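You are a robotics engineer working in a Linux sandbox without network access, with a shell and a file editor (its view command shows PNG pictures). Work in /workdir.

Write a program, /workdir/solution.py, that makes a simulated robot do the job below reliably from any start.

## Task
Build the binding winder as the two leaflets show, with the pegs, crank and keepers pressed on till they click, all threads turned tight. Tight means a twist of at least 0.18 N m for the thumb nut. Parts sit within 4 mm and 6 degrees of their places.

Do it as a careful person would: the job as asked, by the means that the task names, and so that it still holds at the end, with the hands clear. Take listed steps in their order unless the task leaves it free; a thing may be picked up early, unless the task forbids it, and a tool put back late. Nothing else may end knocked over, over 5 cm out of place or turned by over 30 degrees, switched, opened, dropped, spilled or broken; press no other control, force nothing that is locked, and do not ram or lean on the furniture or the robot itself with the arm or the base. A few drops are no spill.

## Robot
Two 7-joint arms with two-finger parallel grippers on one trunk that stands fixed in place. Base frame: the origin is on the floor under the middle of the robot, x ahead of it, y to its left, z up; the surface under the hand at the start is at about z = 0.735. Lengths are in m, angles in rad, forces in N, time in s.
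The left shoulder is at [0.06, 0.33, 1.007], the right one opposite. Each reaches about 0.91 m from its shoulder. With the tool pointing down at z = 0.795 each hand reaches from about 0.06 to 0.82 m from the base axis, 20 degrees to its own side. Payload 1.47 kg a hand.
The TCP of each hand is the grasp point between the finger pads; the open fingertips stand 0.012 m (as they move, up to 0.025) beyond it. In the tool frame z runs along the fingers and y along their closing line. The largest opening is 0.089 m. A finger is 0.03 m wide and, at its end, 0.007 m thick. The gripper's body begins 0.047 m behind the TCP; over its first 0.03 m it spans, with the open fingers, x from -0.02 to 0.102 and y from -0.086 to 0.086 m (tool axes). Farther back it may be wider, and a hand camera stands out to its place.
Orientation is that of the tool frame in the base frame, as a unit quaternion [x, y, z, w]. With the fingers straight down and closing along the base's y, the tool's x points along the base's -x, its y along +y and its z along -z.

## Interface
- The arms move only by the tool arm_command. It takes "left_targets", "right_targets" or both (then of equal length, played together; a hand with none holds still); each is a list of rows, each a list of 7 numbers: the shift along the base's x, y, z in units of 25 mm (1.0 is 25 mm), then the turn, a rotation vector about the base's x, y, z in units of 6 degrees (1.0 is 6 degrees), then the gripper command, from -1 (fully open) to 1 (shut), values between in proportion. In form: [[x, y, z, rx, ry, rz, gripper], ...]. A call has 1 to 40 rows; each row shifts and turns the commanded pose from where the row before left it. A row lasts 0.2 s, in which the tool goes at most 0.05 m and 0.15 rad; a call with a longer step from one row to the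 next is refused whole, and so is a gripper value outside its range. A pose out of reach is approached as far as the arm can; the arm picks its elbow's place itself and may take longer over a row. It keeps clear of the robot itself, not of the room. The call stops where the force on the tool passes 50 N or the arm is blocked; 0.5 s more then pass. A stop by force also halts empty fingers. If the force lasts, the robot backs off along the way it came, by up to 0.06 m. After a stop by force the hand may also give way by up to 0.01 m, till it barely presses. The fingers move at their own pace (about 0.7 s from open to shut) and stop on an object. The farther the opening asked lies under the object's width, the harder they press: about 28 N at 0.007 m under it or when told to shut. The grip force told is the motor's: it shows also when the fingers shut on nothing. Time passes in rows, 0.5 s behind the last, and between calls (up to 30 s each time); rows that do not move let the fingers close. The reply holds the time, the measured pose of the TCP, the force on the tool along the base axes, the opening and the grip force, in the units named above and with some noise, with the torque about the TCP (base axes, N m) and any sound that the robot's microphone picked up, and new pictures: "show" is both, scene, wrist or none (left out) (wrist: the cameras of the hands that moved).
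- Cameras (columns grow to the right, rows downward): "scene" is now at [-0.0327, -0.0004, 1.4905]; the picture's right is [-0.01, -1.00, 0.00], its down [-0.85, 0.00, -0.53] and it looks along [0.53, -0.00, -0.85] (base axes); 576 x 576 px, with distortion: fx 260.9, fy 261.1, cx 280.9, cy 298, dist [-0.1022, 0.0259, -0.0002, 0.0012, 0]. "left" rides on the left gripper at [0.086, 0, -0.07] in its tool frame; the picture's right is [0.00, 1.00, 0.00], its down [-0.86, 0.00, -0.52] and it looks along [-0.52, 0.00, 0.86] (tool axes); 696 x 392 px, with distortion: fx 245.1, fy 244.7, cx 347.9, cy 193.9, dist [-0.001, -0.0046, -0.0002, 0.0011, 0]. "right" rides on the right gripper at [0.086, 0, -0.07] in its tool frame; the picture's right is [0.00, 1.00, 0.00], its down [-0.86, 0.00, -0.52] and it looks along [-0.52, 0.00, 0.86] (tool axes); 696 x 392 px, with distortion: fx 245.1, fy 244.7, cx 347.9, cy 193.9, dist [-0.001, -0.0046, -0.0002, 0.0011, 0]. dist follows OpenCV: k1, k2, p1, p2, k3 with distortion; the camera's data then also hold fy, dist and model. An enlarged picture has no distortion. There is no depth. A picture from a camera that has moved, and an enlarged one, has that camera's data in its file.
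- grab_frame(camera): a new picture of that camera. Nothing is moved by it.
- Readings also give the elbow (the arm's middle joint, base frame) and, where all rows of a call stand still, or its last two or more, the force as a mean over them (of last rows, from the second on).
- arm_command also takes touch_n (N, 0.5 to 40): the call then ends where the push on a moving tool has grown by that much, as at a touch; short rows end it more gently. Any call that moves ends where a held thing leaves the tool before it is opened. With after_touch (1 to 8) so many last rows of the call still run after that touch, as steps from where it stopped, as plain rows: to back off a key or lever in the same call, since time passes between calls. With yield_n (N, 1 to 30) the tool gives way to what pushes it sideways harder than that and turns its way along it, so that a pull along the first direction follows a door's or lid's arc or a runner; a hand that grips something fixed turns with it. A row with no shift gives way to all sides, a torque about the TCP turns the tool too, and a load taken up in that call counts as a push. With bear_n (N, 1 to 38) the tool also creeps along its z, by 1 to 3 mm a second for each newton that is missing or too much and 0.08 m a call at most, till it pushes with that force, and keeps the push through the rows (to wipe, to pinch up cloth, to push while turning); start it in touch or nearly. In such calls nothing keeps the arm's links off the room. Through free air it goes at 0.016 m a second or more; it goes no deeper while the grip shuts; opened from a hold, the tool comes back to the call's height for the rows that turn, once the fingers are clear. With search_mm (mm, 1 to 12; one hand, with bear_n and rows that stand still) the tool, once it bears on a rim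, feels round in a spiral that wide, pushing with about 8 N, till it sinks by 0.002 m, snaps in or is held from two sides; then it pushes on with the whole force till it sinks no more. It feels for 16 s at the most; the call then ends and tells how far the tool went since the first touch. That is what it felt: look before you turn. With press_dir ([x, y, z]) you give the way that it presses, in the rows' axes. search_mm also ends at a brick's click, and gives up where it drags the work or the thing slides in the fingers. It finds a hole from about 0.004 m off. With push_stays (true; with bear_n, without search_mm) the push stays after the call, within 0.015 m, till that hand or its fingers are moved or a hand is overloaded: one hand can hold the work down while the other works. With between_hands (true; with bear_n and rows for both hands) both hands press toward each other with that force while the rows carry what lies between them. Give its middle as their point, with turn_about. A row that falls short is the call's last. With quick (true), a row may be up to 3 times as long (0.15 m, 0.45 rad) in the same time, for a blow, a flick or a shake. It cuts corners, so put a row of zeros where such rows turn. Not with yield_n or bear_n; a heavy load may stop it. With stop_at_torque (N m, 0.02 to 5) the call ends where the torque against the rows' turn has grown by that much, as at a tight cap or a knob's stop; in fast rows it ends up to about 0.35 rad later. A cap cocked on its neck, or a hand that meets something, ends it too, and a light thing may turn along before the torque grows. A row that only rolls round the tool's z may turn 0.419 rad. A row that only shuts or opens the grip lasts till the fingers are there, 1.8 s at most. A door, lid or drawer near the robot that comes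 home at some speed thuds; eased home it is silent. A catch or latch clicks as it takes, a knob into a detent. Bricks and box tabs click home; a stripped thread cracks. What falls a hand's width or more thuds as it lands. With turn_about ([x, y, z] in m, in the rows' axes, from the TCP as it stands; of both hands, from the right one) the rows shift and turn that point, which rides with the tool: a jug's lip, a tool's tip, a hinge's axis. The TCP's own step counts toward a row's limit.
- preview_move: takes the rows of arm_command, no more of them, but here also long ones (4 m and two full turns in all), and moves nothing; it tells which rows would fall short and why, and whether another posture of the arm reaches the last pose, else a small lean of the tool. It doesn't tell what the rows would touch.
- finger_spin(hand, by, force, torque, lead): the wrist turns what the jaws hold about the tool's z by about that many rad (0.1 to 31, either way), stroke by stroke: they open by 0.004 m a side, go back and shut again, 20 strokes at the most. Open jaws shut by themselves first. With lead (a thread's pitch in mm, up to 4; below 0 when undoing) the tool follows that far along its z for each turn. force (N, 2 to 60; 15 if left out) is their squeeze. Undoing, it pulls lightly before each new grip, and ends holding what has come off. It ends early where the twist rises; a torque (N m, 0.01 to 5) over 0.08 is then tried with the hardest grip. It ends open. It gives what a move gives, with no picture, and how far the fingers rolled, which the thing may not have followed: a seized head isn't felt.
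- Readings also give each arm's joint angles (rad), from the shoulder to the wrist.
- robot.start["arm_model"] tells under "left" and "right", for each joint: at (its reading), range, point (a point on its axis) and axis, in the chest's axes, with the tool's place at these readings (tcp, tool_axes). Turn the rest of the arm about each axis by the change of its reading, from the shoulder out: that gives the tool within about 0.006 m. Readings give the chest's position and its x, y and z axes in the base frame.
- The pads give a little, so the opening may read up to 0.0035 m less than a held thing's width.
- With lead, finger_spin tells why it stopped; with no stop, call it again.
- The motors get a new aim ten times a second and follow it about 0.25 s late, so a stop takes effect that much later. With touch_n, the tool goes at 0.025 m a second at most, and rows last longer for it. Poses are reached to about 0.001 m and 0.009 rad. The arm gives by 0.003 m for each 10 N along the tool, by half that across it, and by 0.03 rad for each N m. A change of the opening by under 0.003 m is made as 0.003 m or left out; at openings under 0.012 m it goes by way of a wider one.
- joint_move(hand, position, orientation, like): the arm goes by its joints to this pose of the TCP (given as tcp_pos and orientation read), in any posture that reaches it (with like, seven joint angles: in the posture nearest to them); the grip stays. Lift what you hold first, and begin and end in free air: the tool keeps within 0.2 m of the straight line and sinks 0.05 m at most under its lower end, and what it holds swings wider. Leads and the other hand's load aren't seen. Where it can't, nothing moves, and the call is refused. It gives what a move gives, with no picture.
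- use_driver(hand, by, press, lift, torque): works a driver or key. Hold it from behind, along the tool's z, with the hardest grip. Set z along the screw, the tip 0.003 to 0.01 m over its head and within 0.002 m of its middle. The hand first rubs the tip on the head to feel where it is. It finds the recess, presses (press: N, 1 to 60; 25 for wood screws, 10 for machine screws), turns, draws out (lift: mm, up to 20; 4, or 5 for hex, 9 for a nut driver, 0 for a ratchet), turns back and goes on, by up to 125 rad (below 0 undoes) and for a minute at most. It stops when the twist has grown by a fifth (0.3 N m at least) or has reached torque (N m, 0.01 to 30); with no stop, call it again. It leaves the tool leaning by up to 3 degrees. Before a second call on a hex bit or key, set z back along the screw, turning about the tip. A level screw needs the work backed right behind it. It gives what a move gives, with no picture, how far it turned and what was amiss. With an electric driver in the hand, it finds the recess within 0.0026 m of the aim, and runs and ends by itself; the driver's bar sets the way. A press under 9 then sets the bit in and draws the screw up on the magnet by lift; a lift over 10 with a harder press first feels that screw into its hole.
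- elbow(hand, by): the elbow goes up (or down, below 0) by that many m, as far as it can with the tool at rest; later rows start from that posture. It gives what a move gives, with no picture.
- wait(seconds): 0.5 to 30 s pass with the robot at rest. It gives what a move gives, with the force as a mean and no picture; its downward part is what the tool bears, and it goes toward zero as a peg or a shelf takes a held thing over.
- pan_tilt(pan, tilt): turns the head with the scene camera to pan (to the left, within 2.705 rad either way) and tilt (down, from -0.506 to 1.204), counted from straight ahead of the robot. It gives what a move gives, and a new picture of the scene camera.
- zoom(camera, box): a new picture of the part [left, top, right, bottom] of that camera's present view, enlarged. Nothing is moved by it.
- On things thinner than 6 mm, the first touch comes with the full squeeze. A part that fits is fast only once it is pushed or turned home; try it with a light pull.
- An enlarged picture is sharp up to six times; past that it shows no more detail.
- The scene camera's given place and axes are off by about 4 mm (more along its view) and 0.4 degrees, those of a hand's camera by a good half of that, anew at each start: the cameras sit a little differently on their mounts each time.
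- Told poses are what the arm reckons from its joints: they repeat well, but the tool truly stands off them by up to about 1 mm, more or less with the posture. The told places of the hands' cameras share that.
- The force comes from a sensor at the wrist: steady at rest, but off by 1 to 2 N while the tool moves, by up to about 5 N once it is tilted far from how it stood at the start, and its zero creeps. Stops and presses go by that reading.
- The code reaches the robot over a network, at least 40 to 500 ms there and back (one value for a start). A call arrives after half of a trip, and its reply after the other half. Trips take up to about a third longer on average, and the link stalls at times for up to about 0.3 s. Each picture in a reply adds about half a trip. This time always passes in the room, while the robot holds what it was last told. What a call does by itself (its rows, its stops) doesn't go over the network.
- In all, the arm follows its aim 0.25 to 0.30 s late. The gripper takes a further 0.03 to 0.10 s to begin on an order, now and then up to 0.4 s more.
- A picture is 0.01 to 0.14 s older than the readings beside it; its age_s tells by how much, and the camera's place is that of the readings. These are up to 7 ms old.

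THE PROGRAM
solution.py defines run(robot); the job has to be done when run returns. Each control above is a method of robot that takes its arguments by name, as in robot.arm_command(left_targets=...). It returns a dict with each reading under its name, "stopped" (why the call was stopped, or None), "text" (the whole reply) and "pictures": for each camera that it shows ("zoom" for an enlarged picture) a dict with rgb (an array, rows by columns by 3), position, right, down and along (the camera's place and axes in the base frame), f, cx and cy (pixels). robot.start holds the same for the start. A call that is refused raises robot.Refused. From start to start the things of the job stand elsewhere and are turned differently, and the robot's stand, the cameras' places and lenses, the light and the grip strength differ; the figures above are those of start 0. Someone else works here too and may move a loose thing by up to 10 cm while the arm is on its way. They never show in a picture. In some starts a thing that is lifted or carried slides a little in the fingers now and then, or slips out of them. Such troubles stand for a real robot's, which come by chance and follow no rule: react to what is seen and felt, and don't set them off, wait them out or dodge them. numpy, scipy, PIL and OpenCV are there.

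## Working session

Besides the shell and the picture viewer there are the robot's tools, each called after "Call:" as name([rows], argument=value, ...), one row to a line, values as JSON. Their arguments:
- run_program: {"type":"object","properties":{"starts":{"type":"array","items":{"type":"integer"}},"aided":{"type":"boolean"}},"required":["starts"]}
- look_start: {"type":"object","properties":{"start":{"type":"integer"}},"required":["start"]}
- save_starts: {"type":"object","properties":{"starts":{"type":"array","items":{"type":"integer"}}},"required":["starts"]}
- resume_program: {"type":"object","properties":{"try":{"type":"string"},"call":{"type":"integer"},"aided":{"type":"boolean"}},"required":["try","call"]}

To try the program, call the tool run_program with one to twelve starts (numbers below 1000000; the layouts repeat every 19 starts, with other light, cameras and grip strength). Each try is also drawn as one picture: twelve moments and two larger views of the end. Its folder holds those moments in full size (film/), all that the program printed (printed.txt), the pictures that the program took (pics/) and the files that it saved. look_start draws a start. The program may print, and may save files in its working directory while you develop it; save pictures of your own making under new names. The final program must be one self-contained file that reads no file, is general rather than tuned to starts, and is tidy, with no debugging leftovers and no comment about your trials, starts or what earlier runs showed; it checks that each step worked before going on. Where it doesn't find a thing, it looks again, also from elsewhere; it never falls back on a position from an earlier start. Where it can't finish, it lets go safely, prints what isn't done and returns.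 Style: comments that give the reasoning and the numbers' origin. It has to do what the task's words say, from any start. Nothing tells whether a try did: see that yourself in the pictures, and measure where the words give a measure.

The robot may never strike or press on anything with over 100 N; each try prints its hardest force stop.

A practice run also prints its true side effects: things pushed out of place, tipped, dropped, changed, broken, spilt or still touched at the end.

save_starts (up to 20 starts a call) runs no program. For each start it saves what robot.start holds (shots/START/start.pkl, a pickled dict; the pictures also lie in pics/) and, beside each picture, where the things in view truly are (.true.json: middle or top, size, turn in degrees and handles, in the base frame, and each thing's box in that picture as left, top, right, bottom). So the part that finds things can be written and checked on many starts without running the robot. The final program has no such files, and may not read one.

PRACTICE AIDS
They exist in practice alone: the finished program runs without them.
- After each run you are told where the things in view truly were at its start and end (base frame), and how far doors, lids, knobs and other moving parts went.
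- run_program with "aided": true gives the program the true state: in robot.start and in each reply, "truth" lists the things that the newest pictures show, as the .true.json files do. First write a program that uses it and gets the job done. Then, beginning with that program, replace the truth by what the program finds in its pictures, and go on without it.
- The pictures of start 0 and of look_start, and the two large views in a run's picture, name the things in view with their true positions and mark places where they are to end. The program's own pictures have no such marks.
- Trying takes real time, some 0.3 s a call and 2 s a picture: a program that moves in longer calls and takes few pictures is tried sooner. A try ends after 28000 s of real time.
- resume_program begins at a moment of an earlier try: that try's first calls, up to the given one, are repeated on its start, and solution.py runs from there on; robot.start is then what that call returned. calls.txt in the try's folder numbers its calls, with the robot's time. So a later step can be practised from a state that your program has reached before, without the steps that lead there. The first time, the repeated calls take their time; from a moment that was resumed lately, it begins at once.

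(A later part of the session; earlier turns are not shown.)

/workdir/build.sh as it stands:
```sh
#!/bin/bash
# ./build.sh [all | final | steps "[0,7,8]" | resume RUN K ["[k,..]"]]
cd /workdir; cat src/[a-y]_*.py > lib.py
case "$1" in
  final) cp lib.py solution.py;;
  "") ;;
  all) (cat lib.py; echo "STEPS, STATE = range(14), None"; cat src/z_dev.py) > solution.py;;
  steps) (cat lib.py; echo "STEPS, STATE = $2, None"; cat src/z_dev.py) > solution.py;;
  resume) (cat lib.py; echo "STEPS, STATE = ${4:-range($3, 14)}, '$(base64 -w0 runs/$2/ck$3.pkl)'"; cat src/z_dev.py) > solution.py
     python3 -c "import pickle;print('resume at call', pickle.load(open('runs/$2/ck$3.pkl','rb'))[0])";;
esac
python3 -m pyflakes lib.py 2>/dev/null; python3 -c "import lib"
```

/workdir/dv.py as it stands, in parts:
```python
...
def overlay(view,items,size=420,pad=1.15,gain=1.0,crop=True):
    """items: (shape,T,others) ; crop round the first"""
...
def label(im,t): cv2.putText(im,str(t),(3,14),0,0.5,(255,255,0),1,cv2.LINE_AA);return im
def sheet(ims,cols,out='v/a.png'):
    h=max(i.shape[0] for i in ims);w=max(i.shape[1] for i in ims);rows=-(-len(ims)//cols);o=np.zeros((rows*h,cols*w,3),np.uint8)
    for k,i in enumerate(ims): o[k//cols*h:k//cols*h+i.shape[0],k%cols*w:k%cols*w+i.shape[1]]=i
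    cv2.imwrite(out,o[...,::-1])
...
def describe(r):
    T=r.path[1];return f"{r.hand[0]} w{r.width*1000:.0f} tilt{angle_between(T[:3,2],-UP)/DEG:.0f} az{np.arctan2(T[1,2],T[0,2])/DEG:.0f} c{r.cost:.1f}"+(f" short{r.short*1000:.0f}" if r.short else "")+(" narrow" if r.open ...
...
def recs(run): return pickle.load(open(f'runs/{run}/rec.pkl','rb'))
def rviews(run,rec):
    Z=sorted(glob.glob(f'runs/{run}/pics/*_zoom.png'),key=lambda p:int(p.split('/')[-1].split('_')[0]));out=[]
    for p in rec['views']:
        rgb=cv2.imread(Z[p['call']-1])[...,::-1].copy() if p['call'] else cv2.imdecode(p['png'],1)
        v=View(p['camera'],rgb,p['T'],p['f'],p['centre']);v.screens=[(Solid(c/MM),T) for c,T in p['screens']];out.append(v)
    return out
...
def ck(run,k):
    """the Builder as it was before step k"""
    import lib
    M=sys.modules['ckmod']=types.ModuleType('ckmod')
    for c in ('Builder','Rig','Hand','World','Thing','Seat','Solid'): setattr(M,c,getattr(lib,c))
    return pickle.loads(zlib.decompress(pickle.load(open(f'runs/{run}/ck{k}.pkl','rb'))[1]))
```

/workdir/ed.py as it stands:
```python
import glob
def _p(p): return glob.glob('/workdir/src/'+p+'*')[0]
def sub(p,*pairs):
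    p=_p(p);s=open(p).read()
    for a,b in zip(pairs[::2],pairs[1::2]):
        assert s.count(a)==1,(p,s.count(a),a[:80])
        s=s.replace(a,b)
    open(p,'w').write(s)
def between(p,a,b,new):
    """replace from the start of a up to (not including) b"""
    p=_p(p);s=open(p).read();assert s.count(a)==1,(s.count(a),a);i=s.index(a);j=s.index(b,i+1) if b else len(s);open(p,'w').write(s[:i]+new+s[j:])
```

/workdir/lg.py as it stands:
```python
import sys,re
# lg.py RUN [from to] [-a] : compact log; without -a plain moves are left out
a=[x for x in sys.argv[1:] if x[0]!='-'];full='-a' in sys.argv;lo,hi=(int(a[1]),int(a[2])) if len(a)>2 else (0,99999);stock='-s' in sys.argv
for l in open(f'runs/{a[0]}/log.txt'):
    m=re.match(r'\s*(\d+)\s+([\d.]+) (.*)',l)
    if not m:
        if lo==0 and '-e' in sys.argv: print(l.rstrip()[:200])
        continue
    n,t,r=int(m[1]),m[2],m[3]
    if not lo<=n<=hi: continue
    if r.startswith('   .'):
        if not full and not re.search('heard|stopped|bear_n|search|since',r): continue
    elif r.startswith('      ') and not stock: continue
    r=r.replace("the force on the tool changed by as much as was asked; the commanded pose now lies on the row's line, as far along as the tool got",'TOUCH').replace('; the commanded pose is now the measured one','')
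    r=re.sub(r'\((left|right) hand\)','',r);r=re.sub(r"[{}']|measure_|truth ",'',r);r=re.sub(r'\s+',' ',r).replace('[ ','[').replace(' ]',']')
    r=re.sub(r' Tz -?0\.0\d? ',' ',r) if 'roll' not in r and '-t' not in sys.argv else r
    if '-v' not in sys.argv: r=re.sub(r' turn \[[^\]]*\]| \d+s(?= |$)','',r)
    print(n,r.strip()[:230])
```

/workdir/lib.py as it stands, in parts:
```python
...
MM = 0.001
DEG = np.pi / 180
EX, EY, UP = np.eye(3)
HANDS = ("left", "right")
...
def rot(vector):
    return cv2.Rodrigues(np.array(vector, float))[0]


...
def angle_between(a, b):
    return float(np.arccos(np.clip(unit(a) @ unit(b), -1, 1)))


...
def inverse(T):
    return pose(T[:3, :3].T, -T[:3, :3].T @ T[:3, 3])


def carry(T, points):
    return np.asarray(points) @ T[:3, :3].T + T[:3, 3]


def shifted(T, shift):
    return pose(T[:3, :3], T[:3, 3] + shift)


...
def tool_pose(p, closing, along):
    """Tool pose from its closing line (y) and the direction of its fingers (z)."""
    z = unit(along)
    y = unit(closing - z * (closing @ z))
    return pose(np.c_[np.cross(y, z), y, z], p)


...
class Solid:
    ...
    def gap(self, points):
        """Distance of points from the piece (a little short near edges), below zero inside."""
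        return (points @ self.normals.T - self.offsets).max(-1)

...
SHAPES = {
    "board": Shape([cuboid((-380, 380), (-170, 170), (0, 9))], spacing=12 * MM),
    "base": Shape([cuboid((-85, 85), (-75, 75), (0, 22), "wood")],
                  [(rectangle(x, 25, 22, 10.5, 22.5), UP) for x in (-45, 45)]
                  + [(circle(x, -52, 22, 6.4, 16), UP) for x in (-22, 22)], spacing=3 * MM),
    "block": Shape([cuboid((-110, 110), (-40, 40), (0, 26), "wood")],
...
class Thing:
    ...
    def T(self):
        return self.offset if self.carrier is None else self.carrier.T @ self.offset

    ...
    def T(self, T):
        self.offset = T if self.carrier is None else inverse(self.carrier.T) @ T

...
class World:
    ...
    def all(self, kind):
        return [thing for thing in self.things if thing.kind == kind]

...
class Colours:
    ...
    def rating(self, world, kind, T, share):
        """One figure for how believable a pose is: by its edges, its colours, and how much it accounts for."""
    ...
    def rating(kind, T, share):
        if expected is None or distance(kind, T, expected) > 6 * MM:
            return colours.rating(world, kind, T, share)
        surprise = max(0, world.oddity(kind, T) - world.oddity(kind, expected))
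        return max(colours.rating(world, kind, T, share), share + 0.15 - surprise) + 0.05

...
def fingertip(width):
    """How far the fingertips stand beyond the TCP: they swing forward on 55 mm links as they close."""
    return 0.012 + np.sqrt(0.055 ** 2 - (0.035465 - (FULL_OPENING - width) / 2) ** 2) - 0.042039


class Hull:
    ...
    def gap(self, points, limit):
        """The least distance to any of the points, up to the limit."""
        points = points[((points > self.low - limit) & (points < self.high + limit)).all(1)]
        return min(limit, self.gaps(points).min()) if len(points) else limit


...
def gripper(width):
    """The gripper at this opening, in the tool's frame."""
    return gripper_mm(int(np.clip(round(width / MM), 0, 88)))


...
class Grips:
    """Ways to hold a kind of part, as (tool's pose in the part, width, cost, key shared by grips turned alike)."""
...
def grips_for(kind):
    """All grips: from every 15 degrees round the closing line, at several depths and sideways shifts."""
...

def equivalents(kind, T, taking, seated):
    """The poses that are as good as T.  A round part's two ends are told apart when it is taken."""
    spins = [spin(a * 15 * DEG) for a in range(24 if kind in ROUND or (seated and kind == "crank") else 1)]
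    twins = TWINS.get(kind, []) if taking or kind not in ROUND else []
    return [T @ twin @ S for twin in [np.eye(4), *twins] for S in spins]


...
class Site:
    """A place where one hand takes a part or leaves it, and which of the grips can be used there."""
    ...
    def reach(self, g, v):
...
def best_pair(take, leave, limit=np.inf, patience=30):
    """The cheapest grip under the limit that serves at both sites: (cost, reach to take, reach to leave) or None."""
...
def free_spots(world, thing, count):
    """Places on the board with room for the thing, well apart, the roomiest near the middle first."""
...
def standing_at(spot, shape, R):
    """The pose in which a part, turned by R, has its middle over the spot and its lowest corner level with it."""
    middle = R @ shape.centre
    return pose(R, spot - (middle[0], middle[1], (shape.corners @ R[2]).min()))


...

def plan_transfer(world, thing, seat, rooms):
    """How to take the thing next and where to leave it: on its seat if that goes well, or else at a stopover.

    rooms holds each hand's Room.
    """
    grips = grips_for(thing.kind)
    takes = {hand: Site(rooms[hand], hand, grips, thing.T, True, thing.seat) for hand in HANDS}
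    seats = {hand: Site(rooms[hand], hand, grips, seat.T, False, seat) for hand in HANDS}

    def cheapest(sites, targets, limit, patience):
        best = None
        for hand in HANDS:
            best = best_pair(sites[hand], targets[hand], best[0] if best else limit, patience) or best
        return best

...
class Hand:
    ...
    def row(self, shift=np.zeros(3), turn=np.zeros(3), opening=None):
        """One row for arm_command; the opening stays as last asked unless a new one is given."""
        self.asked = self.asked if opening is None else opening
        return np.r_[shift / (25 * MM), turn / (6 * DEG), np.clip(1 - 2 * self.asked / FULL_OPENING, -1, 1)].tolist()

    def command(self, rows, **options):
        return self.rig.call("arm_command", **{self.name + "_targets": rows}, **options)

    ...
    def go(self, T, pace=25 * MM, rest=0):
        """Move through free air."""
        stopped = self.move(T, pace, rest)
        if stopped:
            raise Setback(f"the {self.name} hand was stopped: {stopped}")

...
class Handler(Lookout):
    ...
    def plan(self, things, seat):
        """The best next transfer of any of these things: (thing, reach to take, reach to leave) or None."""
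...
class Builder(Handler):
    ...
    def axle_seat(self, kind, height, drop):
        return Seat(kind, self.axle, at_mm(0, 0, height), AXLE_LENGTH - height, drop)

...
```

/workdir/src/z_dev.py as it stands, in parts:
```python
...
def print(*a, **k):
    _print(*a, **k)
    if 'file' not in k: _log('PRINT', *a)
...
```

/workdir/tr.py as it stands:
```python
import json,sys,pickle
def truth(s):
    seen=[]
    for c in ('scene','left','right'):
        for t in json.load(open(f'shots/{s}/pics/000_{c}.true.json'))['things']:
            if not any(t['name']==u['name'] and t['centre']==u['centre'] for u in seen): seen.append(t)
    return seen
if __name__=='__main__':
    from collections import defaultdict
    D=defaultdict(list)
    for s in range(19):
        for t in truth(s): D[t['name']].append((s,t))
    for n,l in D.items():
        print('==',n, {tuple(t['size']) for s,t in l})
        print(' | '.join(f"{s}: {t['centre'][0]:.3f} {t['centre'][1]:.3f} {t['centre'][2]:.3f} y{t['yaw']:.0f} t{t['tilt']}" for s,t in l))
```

View /workdir/v/a.png

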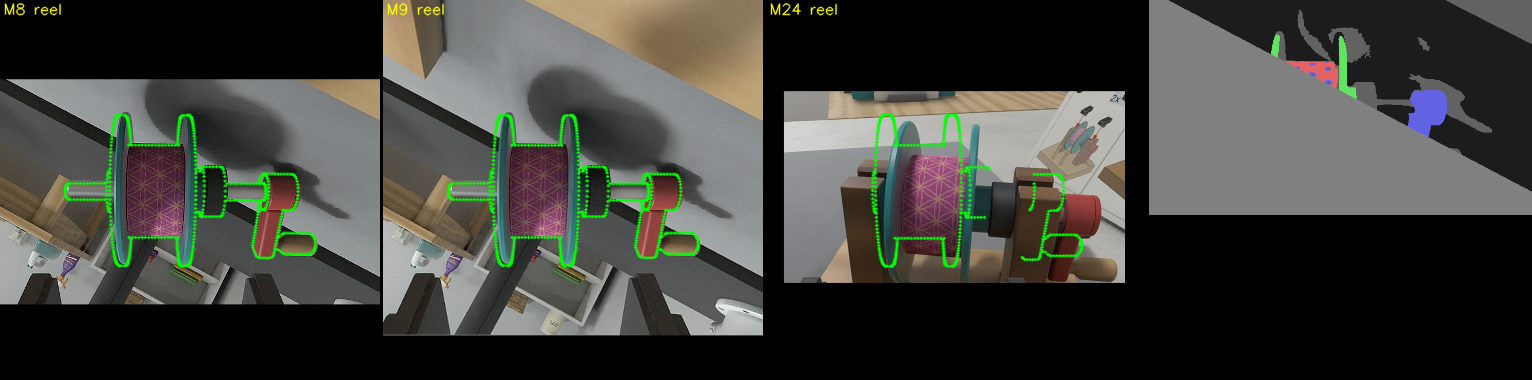

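```bash
cd /workdir && export OMP_NUM_THREADS=1 && python3 - <<'E'
from ed import sub
sub('f_world','''        return max(colours.rating(world, kind, T, share), share + 0.15 - surprise) + 0.05''','''        return max(colours.rating(world, kind, T, share), share - GOOD_SHARE[kind] + 0.65 - surprise) + 0.05''',
'''FLATS = ("base", "block")       # these stay where they are, and the other parts go on them
''','''FLATS = ("base", "block")       # these stay where they are, and the other parts go on them
# A right fit finds 60 to 90 % of a model's edges and a wrong one about 30; teal on the grey board may show only 45.
GOOD_SHARE = {kind: 0.38 if any(solid.colour == "teal" for solid in shape.solids) else 0.5
              for kind, shape in SHAPES.items()}
''')
sub('j_eyes','''# A right fit finds 60 to 90 % of a model's edges and a wrong one about 30; teal on the grey board may show only 45.
GOOD_SHARE = {kind: 0.38 if any(solid.colour == "teal" for solid in shape.solids) else 0.5
              for kind, shape in SHAPES.items()}
''','')
sub('k_hands','''        hand.command([hand.row(opening=reach.opening)] * 2)
        hand.go(shifted(hand.T, -0.02 * hand.T[:3, 2]), 7 * MM)
''','''        # Slanting fingers that have gone deeper than planned would catch on what stands beside them as they leave.
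        sunk = (reach.path[1] - hand.T)[2, 3] * (angle_between(hand.T[:3, 2], -UP) > 40 * DEG)
        hand.command([hand.row(opening=reach.opening)] * 2 + [hand.row(UP * (sunk + MM)), hand.row()] * int(sunk > 0))
        hand.go(shifted(hand.T, -0.02 * hand.T[:3, 2]), 7 * MM)
''')
E
./build.sh steps "[0,1,2,3,4]" && (echo "SEED, DROPS = 1, {k: (1, 1.0) for k in ('axle','roll','disc','nut')}"; cat xdrop.py) >> solution.py && python3 -c "import ast;ast.parse(open('solution.py').read())"; awk 'length>120' lib.py; sed -n 95,135p src/k_hands.py
```

```text
        hand.settle(shifted(T, -0.045 * T[:3, 2]))
        hand.move(shifted(T, -4 * MM * T[:3, 2]), 5 * MM, touch_n=6)
        if norm((hand.T - T)[:3, 3]) > 7 * MM:
            raise Setback(f"the fingers met something short of the {thing.kind}")
        hand.move(T, 1.5 * MM, touch_n=4)
        hand.set_opening(0)
        # The pads give, so a held part reads up to 3.5 mm less than its width.
        if not -4 * MM < hand.width - reach.width < 2.5 * MM:
            raise Setback(f"the fingers did not close on the {thing.kind} as meant")
        thing.put(reach.part, hand)
        hand.load, self.held_width, self.missed_grips = thing, hand.width, 0
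        hand.go(shifted(hand.T, (lifted - T)[:3, 3]), 12 * MM)
        self.check_load(hand)
        return True

    def release(self, hand, reach):
        """Open, and leave along the fingers."""
        thing, hand.load = hand.load, None
        thing.put(thing.T, seat=reach.seat)
        # Slanting fingers that have gone deeper than planned would catch on what stands beside them as they leave.
        sunk = (reach.path[1] - hand.T)[2, 3] * (angle_between(hand.T[:3, 2], -UP) > 40 * DEG)
        hand.command([hand.row(opening=reach.opening)] * 2 + [hand.row(UP * (sunk + MM)), hand.row()] * int(sunk > 0))
        hand.go(shifted(hand.T, -0.02 * hand.T[:3, 2]), 7 * MM)
        hand.go(shifted(hand.T, (0.02 - STAND_OFF) * hand.T[:3, 2]), rest=1)

    def reach_for(self, hand, T, seat=None, near=False):
        """How the hand brings what it holds to a pose, in the grip that it now has."""
        for care in (0.6, 0):
            room = self.room(hand, care=care, parked=True)
            reach = Site(room, hand.name, self.held_grip(hand), T, False, seat, hand.q if near else None).best(0)
            if reach and (not near or hand.is_near(reach.path[0])):
                return reach
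        return None

    def set_down(self, hand, T=None):
        """Lay what the hand holds on the board: at T, or else wherever that goes best."""
        thing = hand.load
        reach = T is not None and self.reach_for(hand, T)
        for places in stopovers(self.world, thing, 6), last_resorts(self.world, thing):
            reaches = filter(None, (self.reach_for(hand, place) for place in places))
            reach = reach or min(reaches, key=lambda r: r.cost, default=None)
```

Call:
run_program(starts=[1,2,3,5,7,9,10,31], aided=true)

```text
start 1: the program ran to its end; ended at 1074 s after 476 calls; force stops 0; side effects: none; picture: runs/030_start1/film.png
truly, at the start (base frame, m): winder base middle [0.661, -0.019, 0.755], turned -2.0 degrees; forked upright middle [0.746, 0.152, 0.75], turned -172.0 degrees; forked upright middle [0.38, 0.248, 0.79], turned 73.0 degrees; reel axle middle [0.417, -0.056, 0.811], turned 60.0 degrees; binding roll middle [0.46, -0.21, 0.76], turned -125.0 degrees; reel disc middle [0.42, -0.36, 0.75], turned 134.0 degrees; fork keeper middle [0.464, 0.229, 0.754], turned 41.0 degrees; guide peg middle [0.535, -0.132, 0.751], turned 164.0 degrees; fork keeper middle [0.403, 0.307, 0.754], turned -131.0 degrees; guide peg middle [0.67, -0.401, 0.742], turned -89.0 degrees; thumb nut middle [0.396, 0.1, 0.75], turned -42.0 degrees; red crank middle [0.684, 0.323, 0.753], turned -162.0 degrees; winder project board middle [0.53, 0.0, 0.739], turned -90.0 degrees; spindle rest block middle [0.605, -0.24, 0.757], turned -90.0 degrees
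truly, at the end (base frame, m): winder base middle [0.661, -0.019, 0.755], turned -2.0 degrees; forked upright middle [0.746, 0.152, 0.749], turned -171.0 degrees; forked upright middle [0.38, 0.248, 0.79], turned 73.0 degrees; reel axle middle [0.602, -0.238, 0.815], turned 108.0 degrees; binding roll middle [0.601, -0.237, 0.801], turned -162.0 degrees; reel disc middle [0.785, -0.147, 0.741], turned 76.0 degrees; fork keeper middle [0.464, 0.229, 0.754], turned 41.0 degrees; guide peg middle [0.535, -0.132, 0.751], turned 164.0 degrees; fork keeper middle [0.403, 0.307, 0.754], turned -131.0 degrees; guide peg middle [0.67, -0.401, 0.742], turned -89.0 degrees; thumb nut middle [0.396, 0.1, 0.75], turned -42.0 degrees; red crank middle [0.684, 0.323, 0.753], turned -162.0 degrees
Trying again: injected drop of the axle
Trying again: injected drop of the roll
Trying again: injected drop of the disc
Trying again: the disc is not in its place
Trying again: the disc is not where it was
Stopped: the disc could not be put in its place. Not done: slide the disc on, put the thumb nut on.

start 2: the program ran to its end; ended at 545 s after 254 calls; force stops 0; side effects: none; picture: runs/030_start2/film.png
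truly, at the start (base frame, m): winder base middle [0.346, 0.092, 0.755], turned -3.0 degrees; forked upright middle [0.552, 0.175, 0.79], turned -68.0 degrees; forked upright middle [0.383, -0.019, 0.79], turned -117.0 degrees; reel axle middle [0.596, -0.071, 0.811], turned -165.0 degrees; binding roll middle [0.286, -0.039, 0.76], turned 124.0 degrees; reel disc middle [0.371, -0.317, 0.75], turned -126.0 degrees; fork keeper middle [0.358, 0.427, 0.754], turned -4.0 degrees; guide peg middle [0.509, -0.369, 0.742], turned 122.0 degrees; fork keeper middle [0.529, 0.08, 0.754], turned 162.0 degrees; guide peg middle [0.355, -0.134, 0.751], turned 161.0 degrees; thumb nut middle [0.508, 0.241, 0.75], turned -58.0 degrees; red crank middle [0.601, 0.248, 0.748], turned -111.0 degrees; winder project board middle [0.43, 0.05, 0.739], turned -90.0 degrees; spindle rest block middle [0.505, -0.19, 0.757], turned -90.0 degrees; leaflet middle [0.795, 0.131, 0.868], turned -83.0 degrees
truly, at the end (base frame, m): winder base middle [0.346, 0.092, 0.755], turned -3.0 degrees; forked upright middle [0.552, 0.175, 0.79], turned -68.0 degrees; forked upright middle [0.383, -0.019, 0.79], turned -117.0 degrees; reel axle middle [0.505, -0.191, 0.815], turned -102.0 degrees; binding roll middle [0.505, -0.191, 0.801], turned -6.0 degrees; reel disc middle [0.506, -0.192, 0.823], turned 52.0 degrees; fork keeper middle [0.358, 0.427, 0.754], turned -4.0 degrees; guide peg middle [0.509, -0.369, 0.742], turned 122.0 degrees; fork keeper middle [0.529, 0.08, 0.754], turned 162.0 degrees; guide peg middle [0.355, -0.134, 0.751], turned 160.0 degrees; thumb nut middle [0.505, -0.191, 0.845], turned -32.0 degrees; red crank middle [0.601, 0.248, 0.748], turned -111.0 degrees
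Trying again: injected drop of the axle
Trying again: injected drop of the roll
Trying again: injected drop of the disc
Trying again: injected drop of the nut
The binding winder is built.

start 3: the program ran to its end; ended at 565 s after 273 calls; force stops 0; side effects: none; picture: runs/030_start3/film.png
truly, at the start (base frame, m): winder base middle [0.497, 0.069, 0.755], turned 39.0 degrees; forked upright middle [0.224, 0.169, 0.79], turned 166.0 degrees; forked upright middle [0.309, 0.45, 0.781], turned 115.0 degrees; reel axle middle [0.524, -0.136, 0.811], turned 162.0 degrees; binding roll middle [0.33, -0.074, 0.76], turned 71.0 degrees; reel disc middle [0.281, -0.213, 0.75], turned -69.0 degrees; fork keeper middle [0.257, 0.255, 0.754], turned 178.0 degrees; guide peg middle [0.255, 0.089, 0.751], turned -43.0 degrees; fork keeper middle [0.348, 0.006, 0.754], turned -164.0 degrees; guide peg middle [0.409, -0.07, 0.751], turned 159.0 degrees; thumb nut middle [0.331, 0.082, 0.75], turned -86.0 degrees; red crank middle [0.555, 0.376, 0.751], turned 165.0 degrees; spindle rest block middle [0.455, -0.19, 0.757], turned -90.0 degrees; winder project board middle [0.38, 0.05, 0.739], turned -90.0 degrees
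truly, at the end (base frame, m): winder base middle [0.497, 0.069, 0.755], turned 39.0 degrees; forked upright middle [0.224, 0.169, 0.79], turned 166.0 degrees; forked upright middle [0.309, 0.45, 0.781], turned 115.0 degrees; reel axle middle [0.456, -0.189, 0.815], turned -81.0 degrees; binding roll middle [0.455, -0.189, 0.801], turned 4.0 degrees; reel disc middle [0.456, -0.19, 0.823], turned -69.0 degrees; fork keeper middle [0.257, 0.255, 0.754], turned 178.0 degrees; guide peg middle [0.255, 0.089, 0.751], turned -43.0 degrees; fork keeper middle [0.348, 0.006, 0.754], turned -164.0 degrees; guide peg middle [0.409, -0.07, 0.751], turned 159.0 degrees; thumb nut middle [0.456, -0.189, 0.845], turned -109.0 degrees; red crank middle [0.555, 0.376, 0.751], turned 165.0 degrees
Trying again: injected drop of the axle
Trying again: injected drop of the roll
Trying again: injected drop of the disc
Trying again: injected drop of the nut
The binding winder is built.

start 5: the program ran to its end; ended at 922 s after 464 calls; force stops 0; side effects: none; picture: runs/030_start5/film.png
truly, at the start (base frame, m): winder base middle [0.579, 0.081, 0.755], turned 91.0 degrees; forked upright middle [0.382, 0.384, 0.79], turned -90.0 degrees; forked upright middle [0.329, 0.18, 0.79], turned 174.0 degrees; reel axle middle [0.605, -0.123, 0.811], turned -13.0 degrees; binding roll middle [0.43, 0.072, 0.76], turned 26.0 degrees; reel disc middle [0.422, -0.212, 0.75], turned 99.0 degrees; fork keeper middle [0.496, 0.293, 0.754], turned 1.0 degrees; guide peg middle [0.356, -0.064, 0.751], turned -135.0 degrees; fork keeper middle [0.381, 0.321, 0.754], turned 21.0 degrees; guide peg middle [0.443, -0.098, 0.751], turned 66.0 degrees; thumb nut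 middle [0.431, 0.231, 0.75], turned -16.0 degrees; red crank middle [0.602, 0.353, 0.753], turned -99.0 degrees; spindle rest block middle [0.55, -0.132, 0.757], turned -90.0 degrees; winder project board middle [0.476, 0.108, 0.739], turned -90.0 degrees; leaflet middle [0.815, 0.127, 0.868], turned -99.0 degrees
truly, at the end (base frame, m): winder base middle [0.579, 0.081, 0.755], turned 91.0 degrees; forked upright middle [0.382, 0.384, 0.79], turned -90.0 degrees; forked upright middle [0.329, 0.18, 0.79], turned 174.0 degrees; reel axle middle [0.55, -0.132, 0.815], turned -25.0 degrees; binding roll middle [0.551, -0.133, 0.801], turned 123.0 degrees; reel disc middle [0.345, -0.17, 0.75], turned -45.0 degrees; fork keeper middle [0.496, 0.293, 0.754], turned 1.0 degrees; guide peg middle [0.358, -0.066, 0.751], turned -51.0 degrees; fork keeper middle [0.381, 0.321, 0.754], turned 21.0 degrees; guide peg middle [0.443, -0.098, 0.751], turned 31.0 degrees; thumb nut middle [0.431, 0.231, 0.75], turned -16.0 degrees; red crank middle [0.602, 0.353, 0.753], turned -99.0 degrees
Trying again: injected drop of the axle
Trying again: the axle is not in its place
Trying again: injected drop of the roll
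Trying again: the right hand was stopped: stopped in row 5 (right hand): the held thing left the tool; the commanded pose is now the measured one
Trying again: injected drop of the disc
Stopped: the disc could not be put in its place. Not done: slide the disc on, put the thumb nut on.

start 7: the program ran to its end; ended at 668 s after 297 calls; force stops 0; side effects: none; picture: runs/030_start7/film.png
truly, at the start (base frame, m): winder base middle [0.638, 0.052, 0.755], turned 165.0 degrees; forked upright middle [0.754, 0.259, 0.745], turned -39.0 degrees; forked upright middle [0.541, 0.416, 0.781], turned -102.0 degrees; reel axle middle [0.661, -0.237, 0.811], turned -103.0 degrees; binding roll middle [0.504, -0.413, 0.751], turned -132.0 degrees; reel disc middle [0.4, -0.159, 0.75], turned -113.0 degrees; fork keeper middle [0.417, -0.058, 0.754], turned -59.0 degrees; guide peg middle [0.517, -0.251, 0.751], turned -74.0 degrees; fork keeper middle [0.575, 0.202, 0.754], turned 42.0 degrees; guide peg middle [0.694, -0.34, 0.751], turned -107.0 degrees; thumb nut middle [0.405, 0.169, 0.75], turned -150.0 degrees; red crank middle [0.437, 0.308, 0.753], turned -5.0 degrees; winder project board middle [0.534, 0.009, 0.739], turned -89.0 degrees; spindle rest block middle [0.613, -0.23, 0.757], turned -89.0 degrees
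truly, at the end (base frame, m): winder base middle [0.638, 0.052, 0.755], turned 165.0 degrees; forked upright middle [0.754, 0.259, 0.745], turned -39.0 degrees; forked upright middle [0.541, 0.416, 0.781], turned -102.0 degrees; reel axle middle [0.609, -0.235, 0.815], turned -104.0 degrees; binding roll middle [0.61, -0.234, 0.801], turned 76.0 degrees; reel disc middle [0.608, -0.236, 0.823], turned 8.0 degrees; fork keeper middle [0.417, -0.058, 0.754], turned -59.0 degrees; guide peg middle [0.517, -0.251, 0.751], turned -74.0 degrees; fork keeper middle [0.575, 0.202, 0.754], turned 42.0 degrees; guide peg middle [0.694, -0.34, 0.751], turned -107.0 degrees; thumb nut middle [0.607, -0.237, 0.845], turned -108.0 degrees; red crank middle [0.437, 0.308, 0.753], turned -5.0 degrees
Trying again: injected drop of the axle
Trying again: the axle is not in its place
Trying again: injected drop of the roll
Trying again: injected drop of the disc
Trying again: injected drop of the nut
The binding winder is built.

start 9: the program ran to its end; ended at 638 s after 315 calls; force stops 0; side effects: none; picture: runs/030_start9/film.png
truly, at the start (base frame, m): winder base middle [0.504, 0.214, 0.755], turned -60.0 degrees; forked upright middle [0.342, 0.268, 0.79], turned 128.0 degrees; forked upright middle [0.24, 0.413, 0.79], turned 46.0 degrees; reel axle middle [0.395, -0.094, 0.811], turned 57.0 degrees; binding roll middle [0.248, 0.094, 0.76], turned 19.0 degrees; reel disc middle [0.256, -0.163, 0.75], turned 179.0 degrees; fork keeper middle [0.497, 0.043, 0.754], turned -100.0 degrees; guide peg middle [0.329, 0.066, 0.751], turned 110.0 degrees; fork keeper middle [0.316, 0.336, 0.754], turned 140.0 degrees; guide peg middle [0.295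, -0.061, 0.751], turned -9.0 degrees; thumb nut middle [0.434, 0.42, 0.75], turned -127.0 degrees; red crank middle [0.51, 0.53, 0.752], turned -6.0 degrees; spindle rest block middle [0.455, -0.094, 0.757], turned -90.0 degrees; winder project board middle [0.378, 0.145, 0.739], turned -90.0 degrees; leaflet middle [0.738, 0.165, 0.868], turned -86.0 degrees
truly, at the end (base frame, m): winder base middle [0.504, 0.214, 0.755], turned -60.0 degrees; forked upright middle [0.342, 0.268, 0.79], turned 128.0 degrees; forked upright middle [0.24, 0.413, 0.79], turned 46.0 degrees; reel axle middle [0.456, -0.093, 0.815], turned 75.0 degrees; binding roll middle [0.456, -0.092, 0.801], turned 56.0 degrees; reel disc middle [0.456, -0.092, 0.823], turned 165.0 degrees; fork keeper middle [0.497, 0.043, 0.754], turned -100.0 degrees; guide peg middle [0.329, 0.066, 0.751], turned 110.0 degrees; fork keeper middle [0.316, 0.336, 0.754], turned 140.0 degrees; guide peg middle [0.303, -0.063, 0.751], turned -20.0 degrees; thumb nut middle [0.456, -0.093, 0.845], turned -88.0 degrees; red crank middle [0.51, 0.53, 0.752], turned -6.0 degrees
Trying again: injected drop of the axle
Trying again: injected drop of the roll
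Trying again: the roll is not in its place
Trying again: injected drop of the disc
Trying again: injected drop of the nut
The binding winder is built.

start 10: the program ran to its end; ended at 1125 s after 475 calls; force stops 0; side effects: none; picture: runs/030_start10/film.png
truly, at the start (base frame, m): winder base middle [0.297, 0.122, 0.755], turned 112.0 degrees; forked upright middle [0.351, 0.538, 0.781], turned 30.0 degrees; forked upright middle [0.501, 0.478, 0.79], turned -87.0 degrees; reel axle middle [0.544, -0.263, 0.811], turned -65.0 degrees; binding roll middle [0.525, 0.136, 0.76], turned -148.0 degrees; reel disc middle [0.314, -0.128, 0.75], turned -91.0 degrees; fork keeper middle [0.377, 0.419, 0.754], turned -154.0 degrees; guide peg middle [0.341, -0.254, 0.751], turned 122.0 degrees; fork keeper middle [0.543, 0.295, 0.754], turned -93.0 degrees; guide peg middle [0.223, -0.096, 0.751], turned 172.0 degrees; thumb nut middle [0.228, 0.444, 0.75], turned 20.0 degrees; red crank middle [0.563, 0.247, 0.749], turned 169.0 degrees; spindle rest block middle [0.455, -0.14, 0.757], turned -90.0 degrees; winder project board middle [0.38, 0.1, 0.739], turned -90.0 degrees; leaflet middle [0.725, 0.193, 0.868], turned -92.0 degrees
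truly, at the end (base frame, m): winder base middle [0.297, 0.122, 0.755], turned 112.0 degrees; forked upright middle [0.351, 0.538, 0.781], turned 30.0 degrees; forked upright middle [0.501, 0.478, 0.79], turned -87.0 degrees; reel axle middle [0.454, -0.14, 0.815], turned 97.0 degrees; binding roll middle [0.455, -0.14, 0.801], turned -53.0 degrees; reel disc middle [0.633, -0.093, 0.741], turned 6.0 degrees; fork keeper middle [0.377, 0.419, 0.754], turned -154.0 degrees; guide peg middle [0.343, -0.252, 0.751], turned 38.0 degrees; fork keeper middle [0.543, 0.295, 0.754], turned -93.0 degrees; guide peg middle [0.222, -0.098, 0.751], turned -112.0 degrees; thumb nut middle [0.228, 0.444, 0.75], turned 20.0 degrees; red crank middle [0.564, 0.247, 0.749], turned 169.0 degrees
Trying again: injected drop of the axle
Trying again: injected drop of the roll
Trying again: injected drop of the disc
Trying again: the disc is not in its place
Stopped: the disc could not be put in its place. Not done: slide the disc on, put the thumb nut on.

start 31: the program ran to its end; ended at 653 s after 298 calls; force stops 0; side effects: none; picture: runs/030_start31/film.png
truly, at the start (base frame, m): winder base middle [0.404, 0.061, 0.755], turned -109.0 degrees; forked upright middle [0.56, 0.311, 0.79], turned 52.0 degrees; forked upright middle [0.449, 0.308, 0.79], turned -39.0 degrees; reel axle middle [0.581, -0.179, 0.811], turned -156.0 degrees; binding roll middle [0.372, -0.157, 0.76], turned -75.0 degrees; reel disc middle [0.369, -0.303, 0.75], turned 165.0 degrees; fork keeper middle [0.614, 0.379, 0.746], turned 122.0 degrees; guide peg middle [0.421, -0.092, 0.751], turned -48.0 degrees; fork keeper middle [0.293, 0.396, 0.754], turned 28.0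 degrees; guide peg middle [0.553, -0.028, 0.751], turned 58.0 degrees; thumb nut middle [0.398, 0.476, 0.741], turned 62.0 degrees; red crank middle [0.602, 0.249, 0.753], turned 102.0 degrees; spindle rest block middle [0.505, -0.19, 0.757], turned -90.0 degrees; winder project board middle [0.43, 0.05, 0.739], turned -90.0 degrees
truly, at the end (base frame, m): winder base middle [0.404, 0.061, 0.755], turned -109.0 degrees; forked upright middle [0.56, 0.311, 0.79], turned 52.0 degrees; forked upright middle [0.449, 0.308, 0.79], turned -39.0 degrees; reel axle middle [0.509, -0.186, 0.815], turned 12.0 degrees; binding roll middle [0.508, -0.187, 0.801], turned -172.0 degrees; reel disc middle [0.51, -0.185, 0.823], turned 33.0 degrees; fork keeper middle [0.614, 0.379, 0.746], turned 122.0 degrees; guide peg middle [0.421, -0.092, 0.751], turned -48.0 degrees; fork keeper middle [0.293, 0.396, 0.754], turned 28.0 degrees; guide peg middle [0.553, -0.028, 0.751], turned 58.0 degrees; thumb nut middle [0.511, -0.184, 0.845], turned 159.0 degrees; red crank middle [0.602, 0.249, 0.753], turned 102.0 degrees
Trying again: injected drop of the axle
Trying again: injected drop of the roll
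Trying again: injected drop of the disc
Trying again: the disc is not in its place
Trying again: injected drop of the nut
The binding winder is built.
```

```bash
cd /workdir; grep -h DROP runs/030_*/log.txt | grep disc; for s in 1 5 10; do n=$(grep "DROP disc" runs/030_start$s/log.txt | awk '{print $1}'); echo "== $s"; python3 lg.py 030_start$s $n 999 -s | grep -v "base\|block\|peg\|keeper\|upright\|crank\|nut\|axle+\|bear_n" | cut -c1-150 | head -22; done
```

```text
 162  363.3 DROP disc [ 606.6 -241.6  935.6]
 180  457.3 DROP disc [ 461.5 -134.9 1004. ]
 174  370.1 DROP disc [ 507.2 -189.7  953.6]
 167  352.0 DROP disc [ 281.3 -212.8  810.7]
 163  361.7 DROP disc [ 506.9 -189.7  974.2]
 209  457.1 DROP disc [ 525.4 -142.8  963.3]
 193  446.7 DROP disc [ 472.6 -169.3  864.3]
 194  404.8 DROP disc [ 318.2 -106.8  883.7]
== 1
162 DROP disc [606.6 -241.6 935.6]
164 PRINT Trying again: injected drop of the disc
165 TAKE_STOCK
172 disc [605.6 -240.8 824.1] | off [-67.4 68.2 69.1] tilt 0.3/156 yaw -128.6/72.0
172 INSPECT disc
179 M29 standing disc False share -0.30 moved [0. 0. 0.] seat off [-0. 0. 0.] | off [-67.9 67.8 68.9] tilt 0.4/156 yaw -128.4/72.0
185 M32 standing disc False share -0.28 moved [0. 0. 0.] seat off [-0. 0. 0.] | off [-68.7 68.2 69.2] tilt 0.5/156 yaw -125.8/72.0
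191 M35 standing disc False share -0.27 moved [0. 0. 0.] seat off [-0. 0. 0.] | off [-66.9 68.3 68.6] tilt 0.5/156 yaw -126.6/72.0
191 PRINT Trying again: the disc is not in its place
192 TAKE_STOCK
216 disc [676.6 -309.8 761.4] | off [3.6 -0.8 6.4] tilt 26.1/156 yaw -8.1/72.0
216 PLAN M38 disc r w25 tilt19 az17 c0.2 short0 open41 care1 -> r w25 tilt45 az69 c1.9 short0 open41 care1 seat real 1210
216 TAKE disc
220 M39 refind disc True share 0.89 moved [-4.2 0.3 -6.3] | off [-0.6 -0.4 0.1] tilt 154.6/156 yaw 134.3/72.0
220 PLAN none
220 DISLODGE disc
225 M41 refind disc True share 0.73 moved [1. -0.1 -0.1] | off [0.4 -0.5 -0.1] tilt 156.4/156 yaw 134.4/72.0
233 M42 refind disc True share 0.82 moved [2.9 19.5 -0.] | off [0.4 -1. -0.1] tilt 156.7/158 yaw 134.7/75.0
233 PLAN none
233 DISLODGE disc
238 M44 refind disc True share 0.87 moved [-1.3 1.7 -0.2] | off [-0.9 0.8 -0.3] tilt 157.3/158 yaw 135.0/75.0
246 M45 refind disc True share 0.92 moved [0.7 22.5 0.1] | off [-0.2 1.2 -0.2] tilt 157.5/158 yaw 135.0/75.0
== 5
209 DROP disc [525.4 -142.8 963.3]
210 . a r 4 [525.6 -142.7 990.3] F [-0.3, 0.3, -0.3] w 32.4 heard: thud
211 PRINT Trying again: injected drop of the disc
212 TAKE_STOCK
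220 disc [445.6 -174.5 750.6] | off [0.6 -0.5 0.6] tilt 178.8/180 yaw -179.6/-44.0
220 PLAN none
220 DISLODGE disc
225 M40 refind disc True share 0.84 moved [-0.6 -0.1 -0.] | off [0. -0.7 0.6] tilt 179.3/180 yaw -179.6/-44.0
230 . a r 9 touch_n: 3 [444.8 -174.7 781.1] F [-0.4, -0.1, 0.1] w 0.0 stopped in row 8 : TOUCH
233 M41 refind disc True share 0.85 moved [-4.4 -21.8 -0.1] | off [-0.4 -0.5 0.5] tilt 179.3/180 yaw -179.6/-44.0
233 PLAN none
233 DISLODGE disc
237 M43 refind disc True share 0.87 moved [-0.3 0.4 0.1] | off [-0.7 -0.1 0.6] tilt 178.9/180 yaw -179.6/-44.0
239 . a r 9 touch_n: 3 [440.5 -196.1 781.3] F [-0.4, -0.2, -0.1] w 0.0 stopped in row 8 : TOUCH
242 M44 refind disc True share 0.88 moved [-19.1 -11.9 0.1] | off [-0.8 -0. 0.8] tilt 178.8/180 yaw -179.6/-44.0
242 PLAN none
242 DISLODGE disc
246 M46 refind disc True share 0.84 moved [-0.1 0.6 -0.2] | off [-0.9 0.6 0.5] tilt 179.4/180 yaw -179.6/-44.0
249 . a r 9 touch_n: 3 [421.2 -207.4 781.3] F [-0.9, 0.2, 1.2] w 0.0 stopped in row 7 : TOUCH
252 M47 refind disc True share 0.82 moved [-19.6 11.7 -0.2] | off [-0.5 0.2 0.4] tilt 179.4/180 yaw -179.6/-44.0
252 PLAN none
252 DISLODGE disc
== 10
180 DROP disc [461.5 -134.9 1004.]
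181 . a r 4 [460.8 -134.6 1028.8] F [0.2, 0.6, -0.3] w 33.2 heard: thud
182 PRINT Trying again: injected drop of the disc
183 TAKE_STOCK
196 disc [453.4 -139.2 822.9] | off [-139.6 -37.2 81.9] tilt 0.7/180 yaw 133.5/6.0
196 INSPECT disc
203 M31 standing disc False share -0.36 moved [0. 0. 0.] seat off [0. 0. 0.] | off [-137.6 -38. 82.9] tilt 0.3/180 yaw 132.2/6.0
210 M34 standing disc False share -0.27 moved [0. 0. 0.] seat off [0. 0. 0.] | off [-140.2 -39.3 82.4] tilt 2.5/180 yaw 130.3/6.0
216 M37 standing disc False share -0.36 moved [0. 0. 0.] seat off [0. 0. 0.] | off [-138.4 -38.8 82.5] tilt 0.2/180 yaw 128.7/6.0
216 PRINT Trying again: the disc is not in its place
217 TAKE_STOCK
230 disc [593.6 -102.8 741.8] | off [0.6 -0.8 0.8] tilt 177.8/180 yaw 175.7/6.0
230 PLAN none
230 DISLODGE disc
235 M41 refind disc True share 0.85 moved [-0.3 0.7 -0.4] | off [0.3 -0.1 0.5] tilt 179.2/180 yaw 175.7/6.0
237 . a l 9 touch_n: 3 [593.9 -102.8 772.] F [0.4, -0.1, 0.5] w 0.0 stopped in row 9 : TOUCH
240 M42 refind disc True share 0.87 moved [24.1 -0.1 -0.]
240 PLAN none
240 DISLODGE disc
246 M44 refind disc True share 0.75 moved [-1.7 0.7 -0.3]
251 . a r 9 touch_n: 3 [615.9 -101.8 772.] F [0.6, 0.3, 0.5] w 0.0 stopped in row 9 : TOUCH
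254 M45 refind disc True share 0.82 moved [22.8 6.6 0.2] | off [-1.5 1.1 0.4] tilt 179.0/180 yaw 175.7/6.0
```

```bash
cd /workdir && export OMP_NUM_THREADS=1 && python3 - <<'E'
from dv import *
ims=[]
for s in (1,5,10):
    run=f'030_start{s}';R=recs(run);ks=[k for k,r in enumerate(R) if r['name']=='refind' and r['kind']=='disc'];print(s,ks)
    for k in (ks[1],ks[len(ks)//2],ks[-1]) if len(ks)>1 else ():
        r=R[k];ims.append(label(overlay(rviews(run,r)[0],[(SHAPES['disc'],r['after'],())],380,1.6,1.2),f'{s} M{k}'))
sheet(ims,3)
E
```

```text
1 [24, 39, 41, 42, 44, 45, 47, 48, 50, 51, 53, 54, 56, 57, 59, 60, 62, 63, 65, 66, 68, 69, 70, 74, 76, 77, 79, 80, 82, 83, 85, 86, 88, 89, 91, 92, 94, 95, 97, 98, 100, 101, 103, 104]
5 [32, 36, 40, 41, 43, 44, 46, 47, 49, 50, 52, 53, 55, 56, 58, 59, 61, 62, 64, 65, 67, 68, 70, 71, 73, 74, 76, 77, 79, 80, 82, 83, 85, 86, 88, 89, 91, 92, 94, 95, 97, 98, 100, 101, 103, 104]
10 [26, 41, 42, 44, 45, 47, 48, 50, 51, 53, 54, 56, 57, 59, 60, 62, 63, 65, 66, 68, 69, 71, 72, 74, 75, 77, 78, 80, 81, 83, 84, 86, 87, 89, 90, 92, 93, 95, 96, 98, 99, 101, 102, 104, 105]
```

View /workdir/v/a.png

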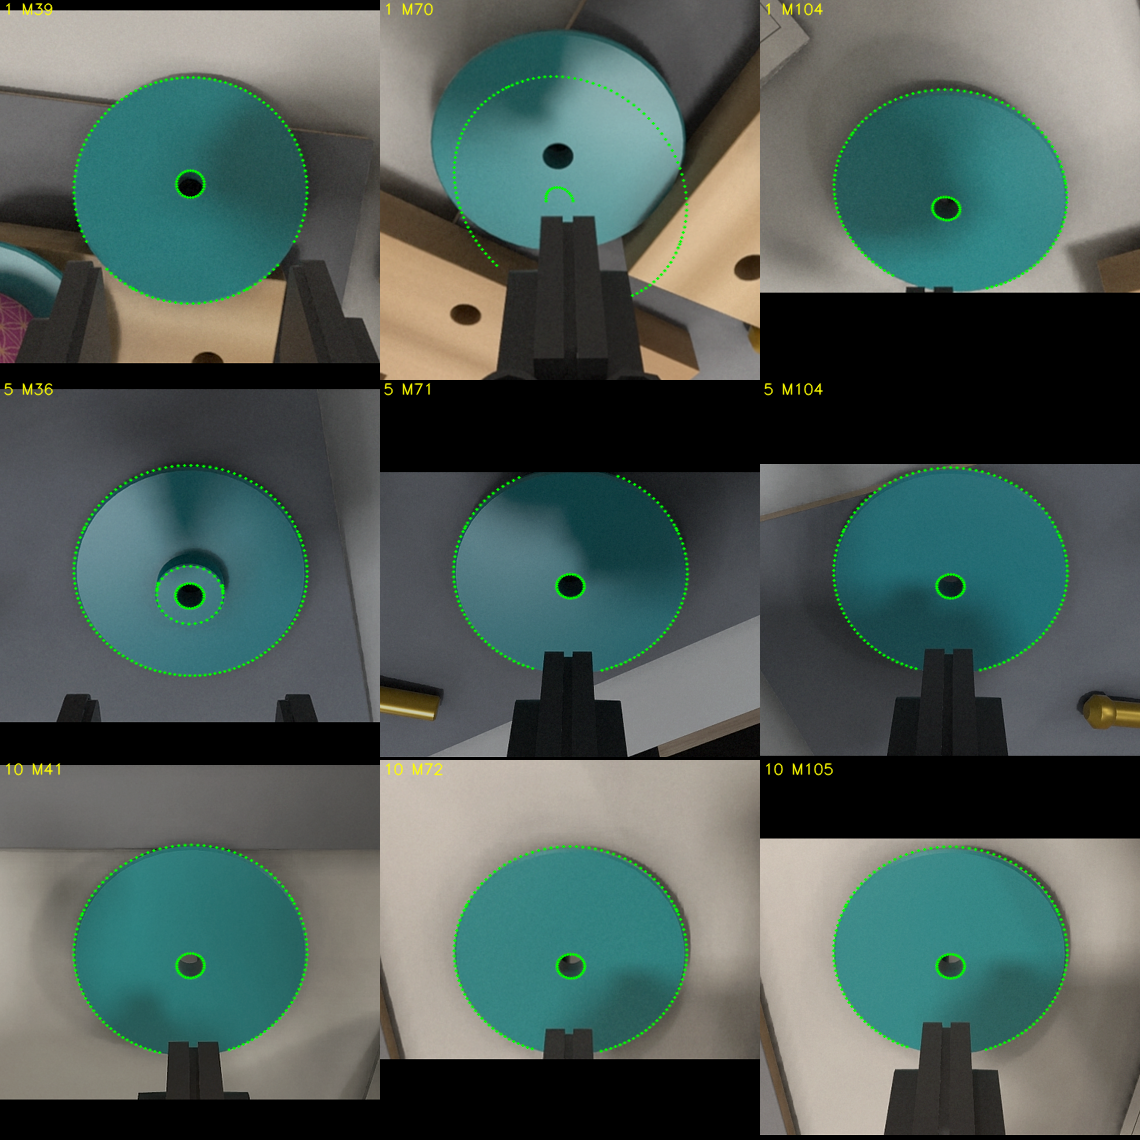

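```bash
cd /workdir && export OMP_NUM_THREADS=1 && python3 - <<'E'
from ed import sub
sub('h_grips','''def equivalents(kind, T, taking, seated):''','''def rim_grips():
    """Grips for a disc that lies on its hub.  It is 1 mm wider than the jaws open, so the fingertips pinch it 18 mm
    short of its middle: there they pass with 3 mm to spare, and the rim slants too little to squeeze it out."""
    grips, width = [], 2 * np.sqrt(45 ** 2 - 18 ** 2) * MM
    for key, (tilt, flip) in enumerate(itertools.product((45, 52, 60), (1, -1))):
        edge, along = (rot(-EY * tilt * DEG) @ axis for axis in (EX, UP))
        # The tips' lower corners stay 2 mm over the board.
        tip = (np.array([18, 0, 1]) + edge * (10 / edge[2] - 15.5)) * MM
        grips.append((tool_pose(tip - along * fingertip(width), EY * flip, along), width, 0, key))
    return Grips("disc", grips, proven=True)


def equivalents(kind, T, taking, seated):''',
'''def plan_transfer(world, thing, seat, rooms):''','''def plan_turning_over(world, disc, rooms):
    """How to stand a disc that lies on its hub on its rim, at such a slant that it topples the right way up."""
    grips, best = rim_grips(), None
    for hand in HANDS:
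        take = Site(rooms[hand], hand, grips, disc.T, True)
        for spot, yaw in itertools.product(free_spots(world, disc, 3), range(0, 360, 45)):
            T = standing_at(spot, disc.shape, rot(UP * yaw * DEG) @ rot(EY * 65 * DEG))
            best = best_pair(take, Site(rooms[hand], hand, grips, T, False), best[0] if best else np.inf) or best
    return best


def plan_transfer(world, thing, seat, rooms):''',
'''    grips = grips_for(thing.kind)
    takes =''','''    if thing.kind == "disc" and thing.T[2, 2] < 0:
        return plan_turning_over(world, thing, rooms)
    grips = grips_for(thing.kind)
    takes =''')
E
./build.sh; awk 'length>120' lib.py; cat > t54.py <<'E'
from dv import *
G=rim_grips();print([round(fingertip(w*MM)*1000,1) for w in(88.8,82.5,80)])
for P,w in zip(G.poses[::2],G.widths[::2]):
    skin=carry(inverse(P),SHAPES['disc'].skin)
    print('shut gap',round(gripper(w).gap(skin,.01)*1000,1),'open',[round(gripper(.088).gap(skin+UP*k*MM,.01)*1000,1) for k in(0,5,15,30)],'floor',round(13-carry(P,gripper(w).corners)[:,2].max()*1000,1))
for s,ks in((5,(40,47,71)),(10,(41,45)),(1,(39,45))):
    b=ck(f'030_start{s}',3);R=recs(f'030_start{s}');disc=b.world.all('disc')[0]
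    for k in ks:
        disc.T=R[k]['after'];t0=time.time();p=b.plan([disc],b.axle_seat('disc',69,6))
        print(s,k,p and (describe(p[1]),p[1].care,describe(p[2]),'closing z',round(p[2].path[1][2,1],2),p[2].part[:3,3]),f'{time.time()-t0:.0f}s',flush=True)
E
timeout 560 python3 t54.py
```

```text
[np.float64(12.0), np.float64(14.5), np.float64(15.3)]
shut gap -0.2 open [np.float64(2.5), np.float64(4.7), np.float64(9.5), 10.0] floor 1.9
shut gap -0.1 open [np.float64(2.6), np.float64(4.4), np.float64(9.2), 10.0] floor -11.9
shut gap -0.1 open [np.float64(2.6), np.float64(4.3), np.float64(9.2), 10.0] floor -29.1
5 40 ('r w82 tilt61 az60 c1.4 narrow', 1, 'r w82 tilt55 az135 c2.2 narrow', 'closing z', np.float64(-0.0), array([ 0.37, -0.23,  0.78])) 3s
5 47 ('r w82 tilt59 az135 c1.1 narrow', 1, 'r w82 tilt55 az135 c2.2 narrow', 'closing z', np.float64(-0.0), array([ 0.37, -0.23,  0.78])) 1s
5 71 ('r w82 tilt60 az135 c0.9 narrow', 1, 'r w82 tilt55 az135 c2.2 narrow', 'closing z', np.float64(-0.0), array([ 0.37, -0.23,  0.78])) 3s
10 41 ('r w82 tilt60 az116 c1.8 narrow', 1, 'r w82 tilt55 az90 c2.4 short4 narrow', 'closing z', np.float64(-0.0), array([ 0.33, -0.06,  0.79])) 1s
10 45 ('r w82 tilt53 az40 c1.6 narrow', 1, 'r w82 tilt63 az135 c3.9 short4 narrow', 'closing z', np.float64(-0.0), array([0.27, 0.33, 0.79])) 0s
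1 39 ('r w82 tilt26 az58 c4.2 narrow', 0.4, 'r w82 tilt70 az90 c0.8 narrow', 'closing z', np.float64(0.0), array([ 0.42, -0.24,  0.78])) 3s
1 45 None 0s
```

```bash
cd /workdir && ./build.sh resume 030_start5 3 "[3]"; sed -n 209,213p runs/030_start5/calls.txt; sed -n 181,184p runs/030_start10/calls.txt; sed -n 163,166p runs/030_start1/calls.txt
```

```text
resume at call 178
209 457.1 s joint_move
210 458.6 s arm_command
211 459.9 s arm_command
212 461.1 s arm_command
213 464.9 s joint_move
181 459.2 s arm_command
182 460.8 s arm_command
183 462.3 s arm_command
184 464.7 s joint_move
163 365.1 s arm_command
164 366.5 s arm_command
165 367.9 s arm_command
166 370.2 s joint_move
```

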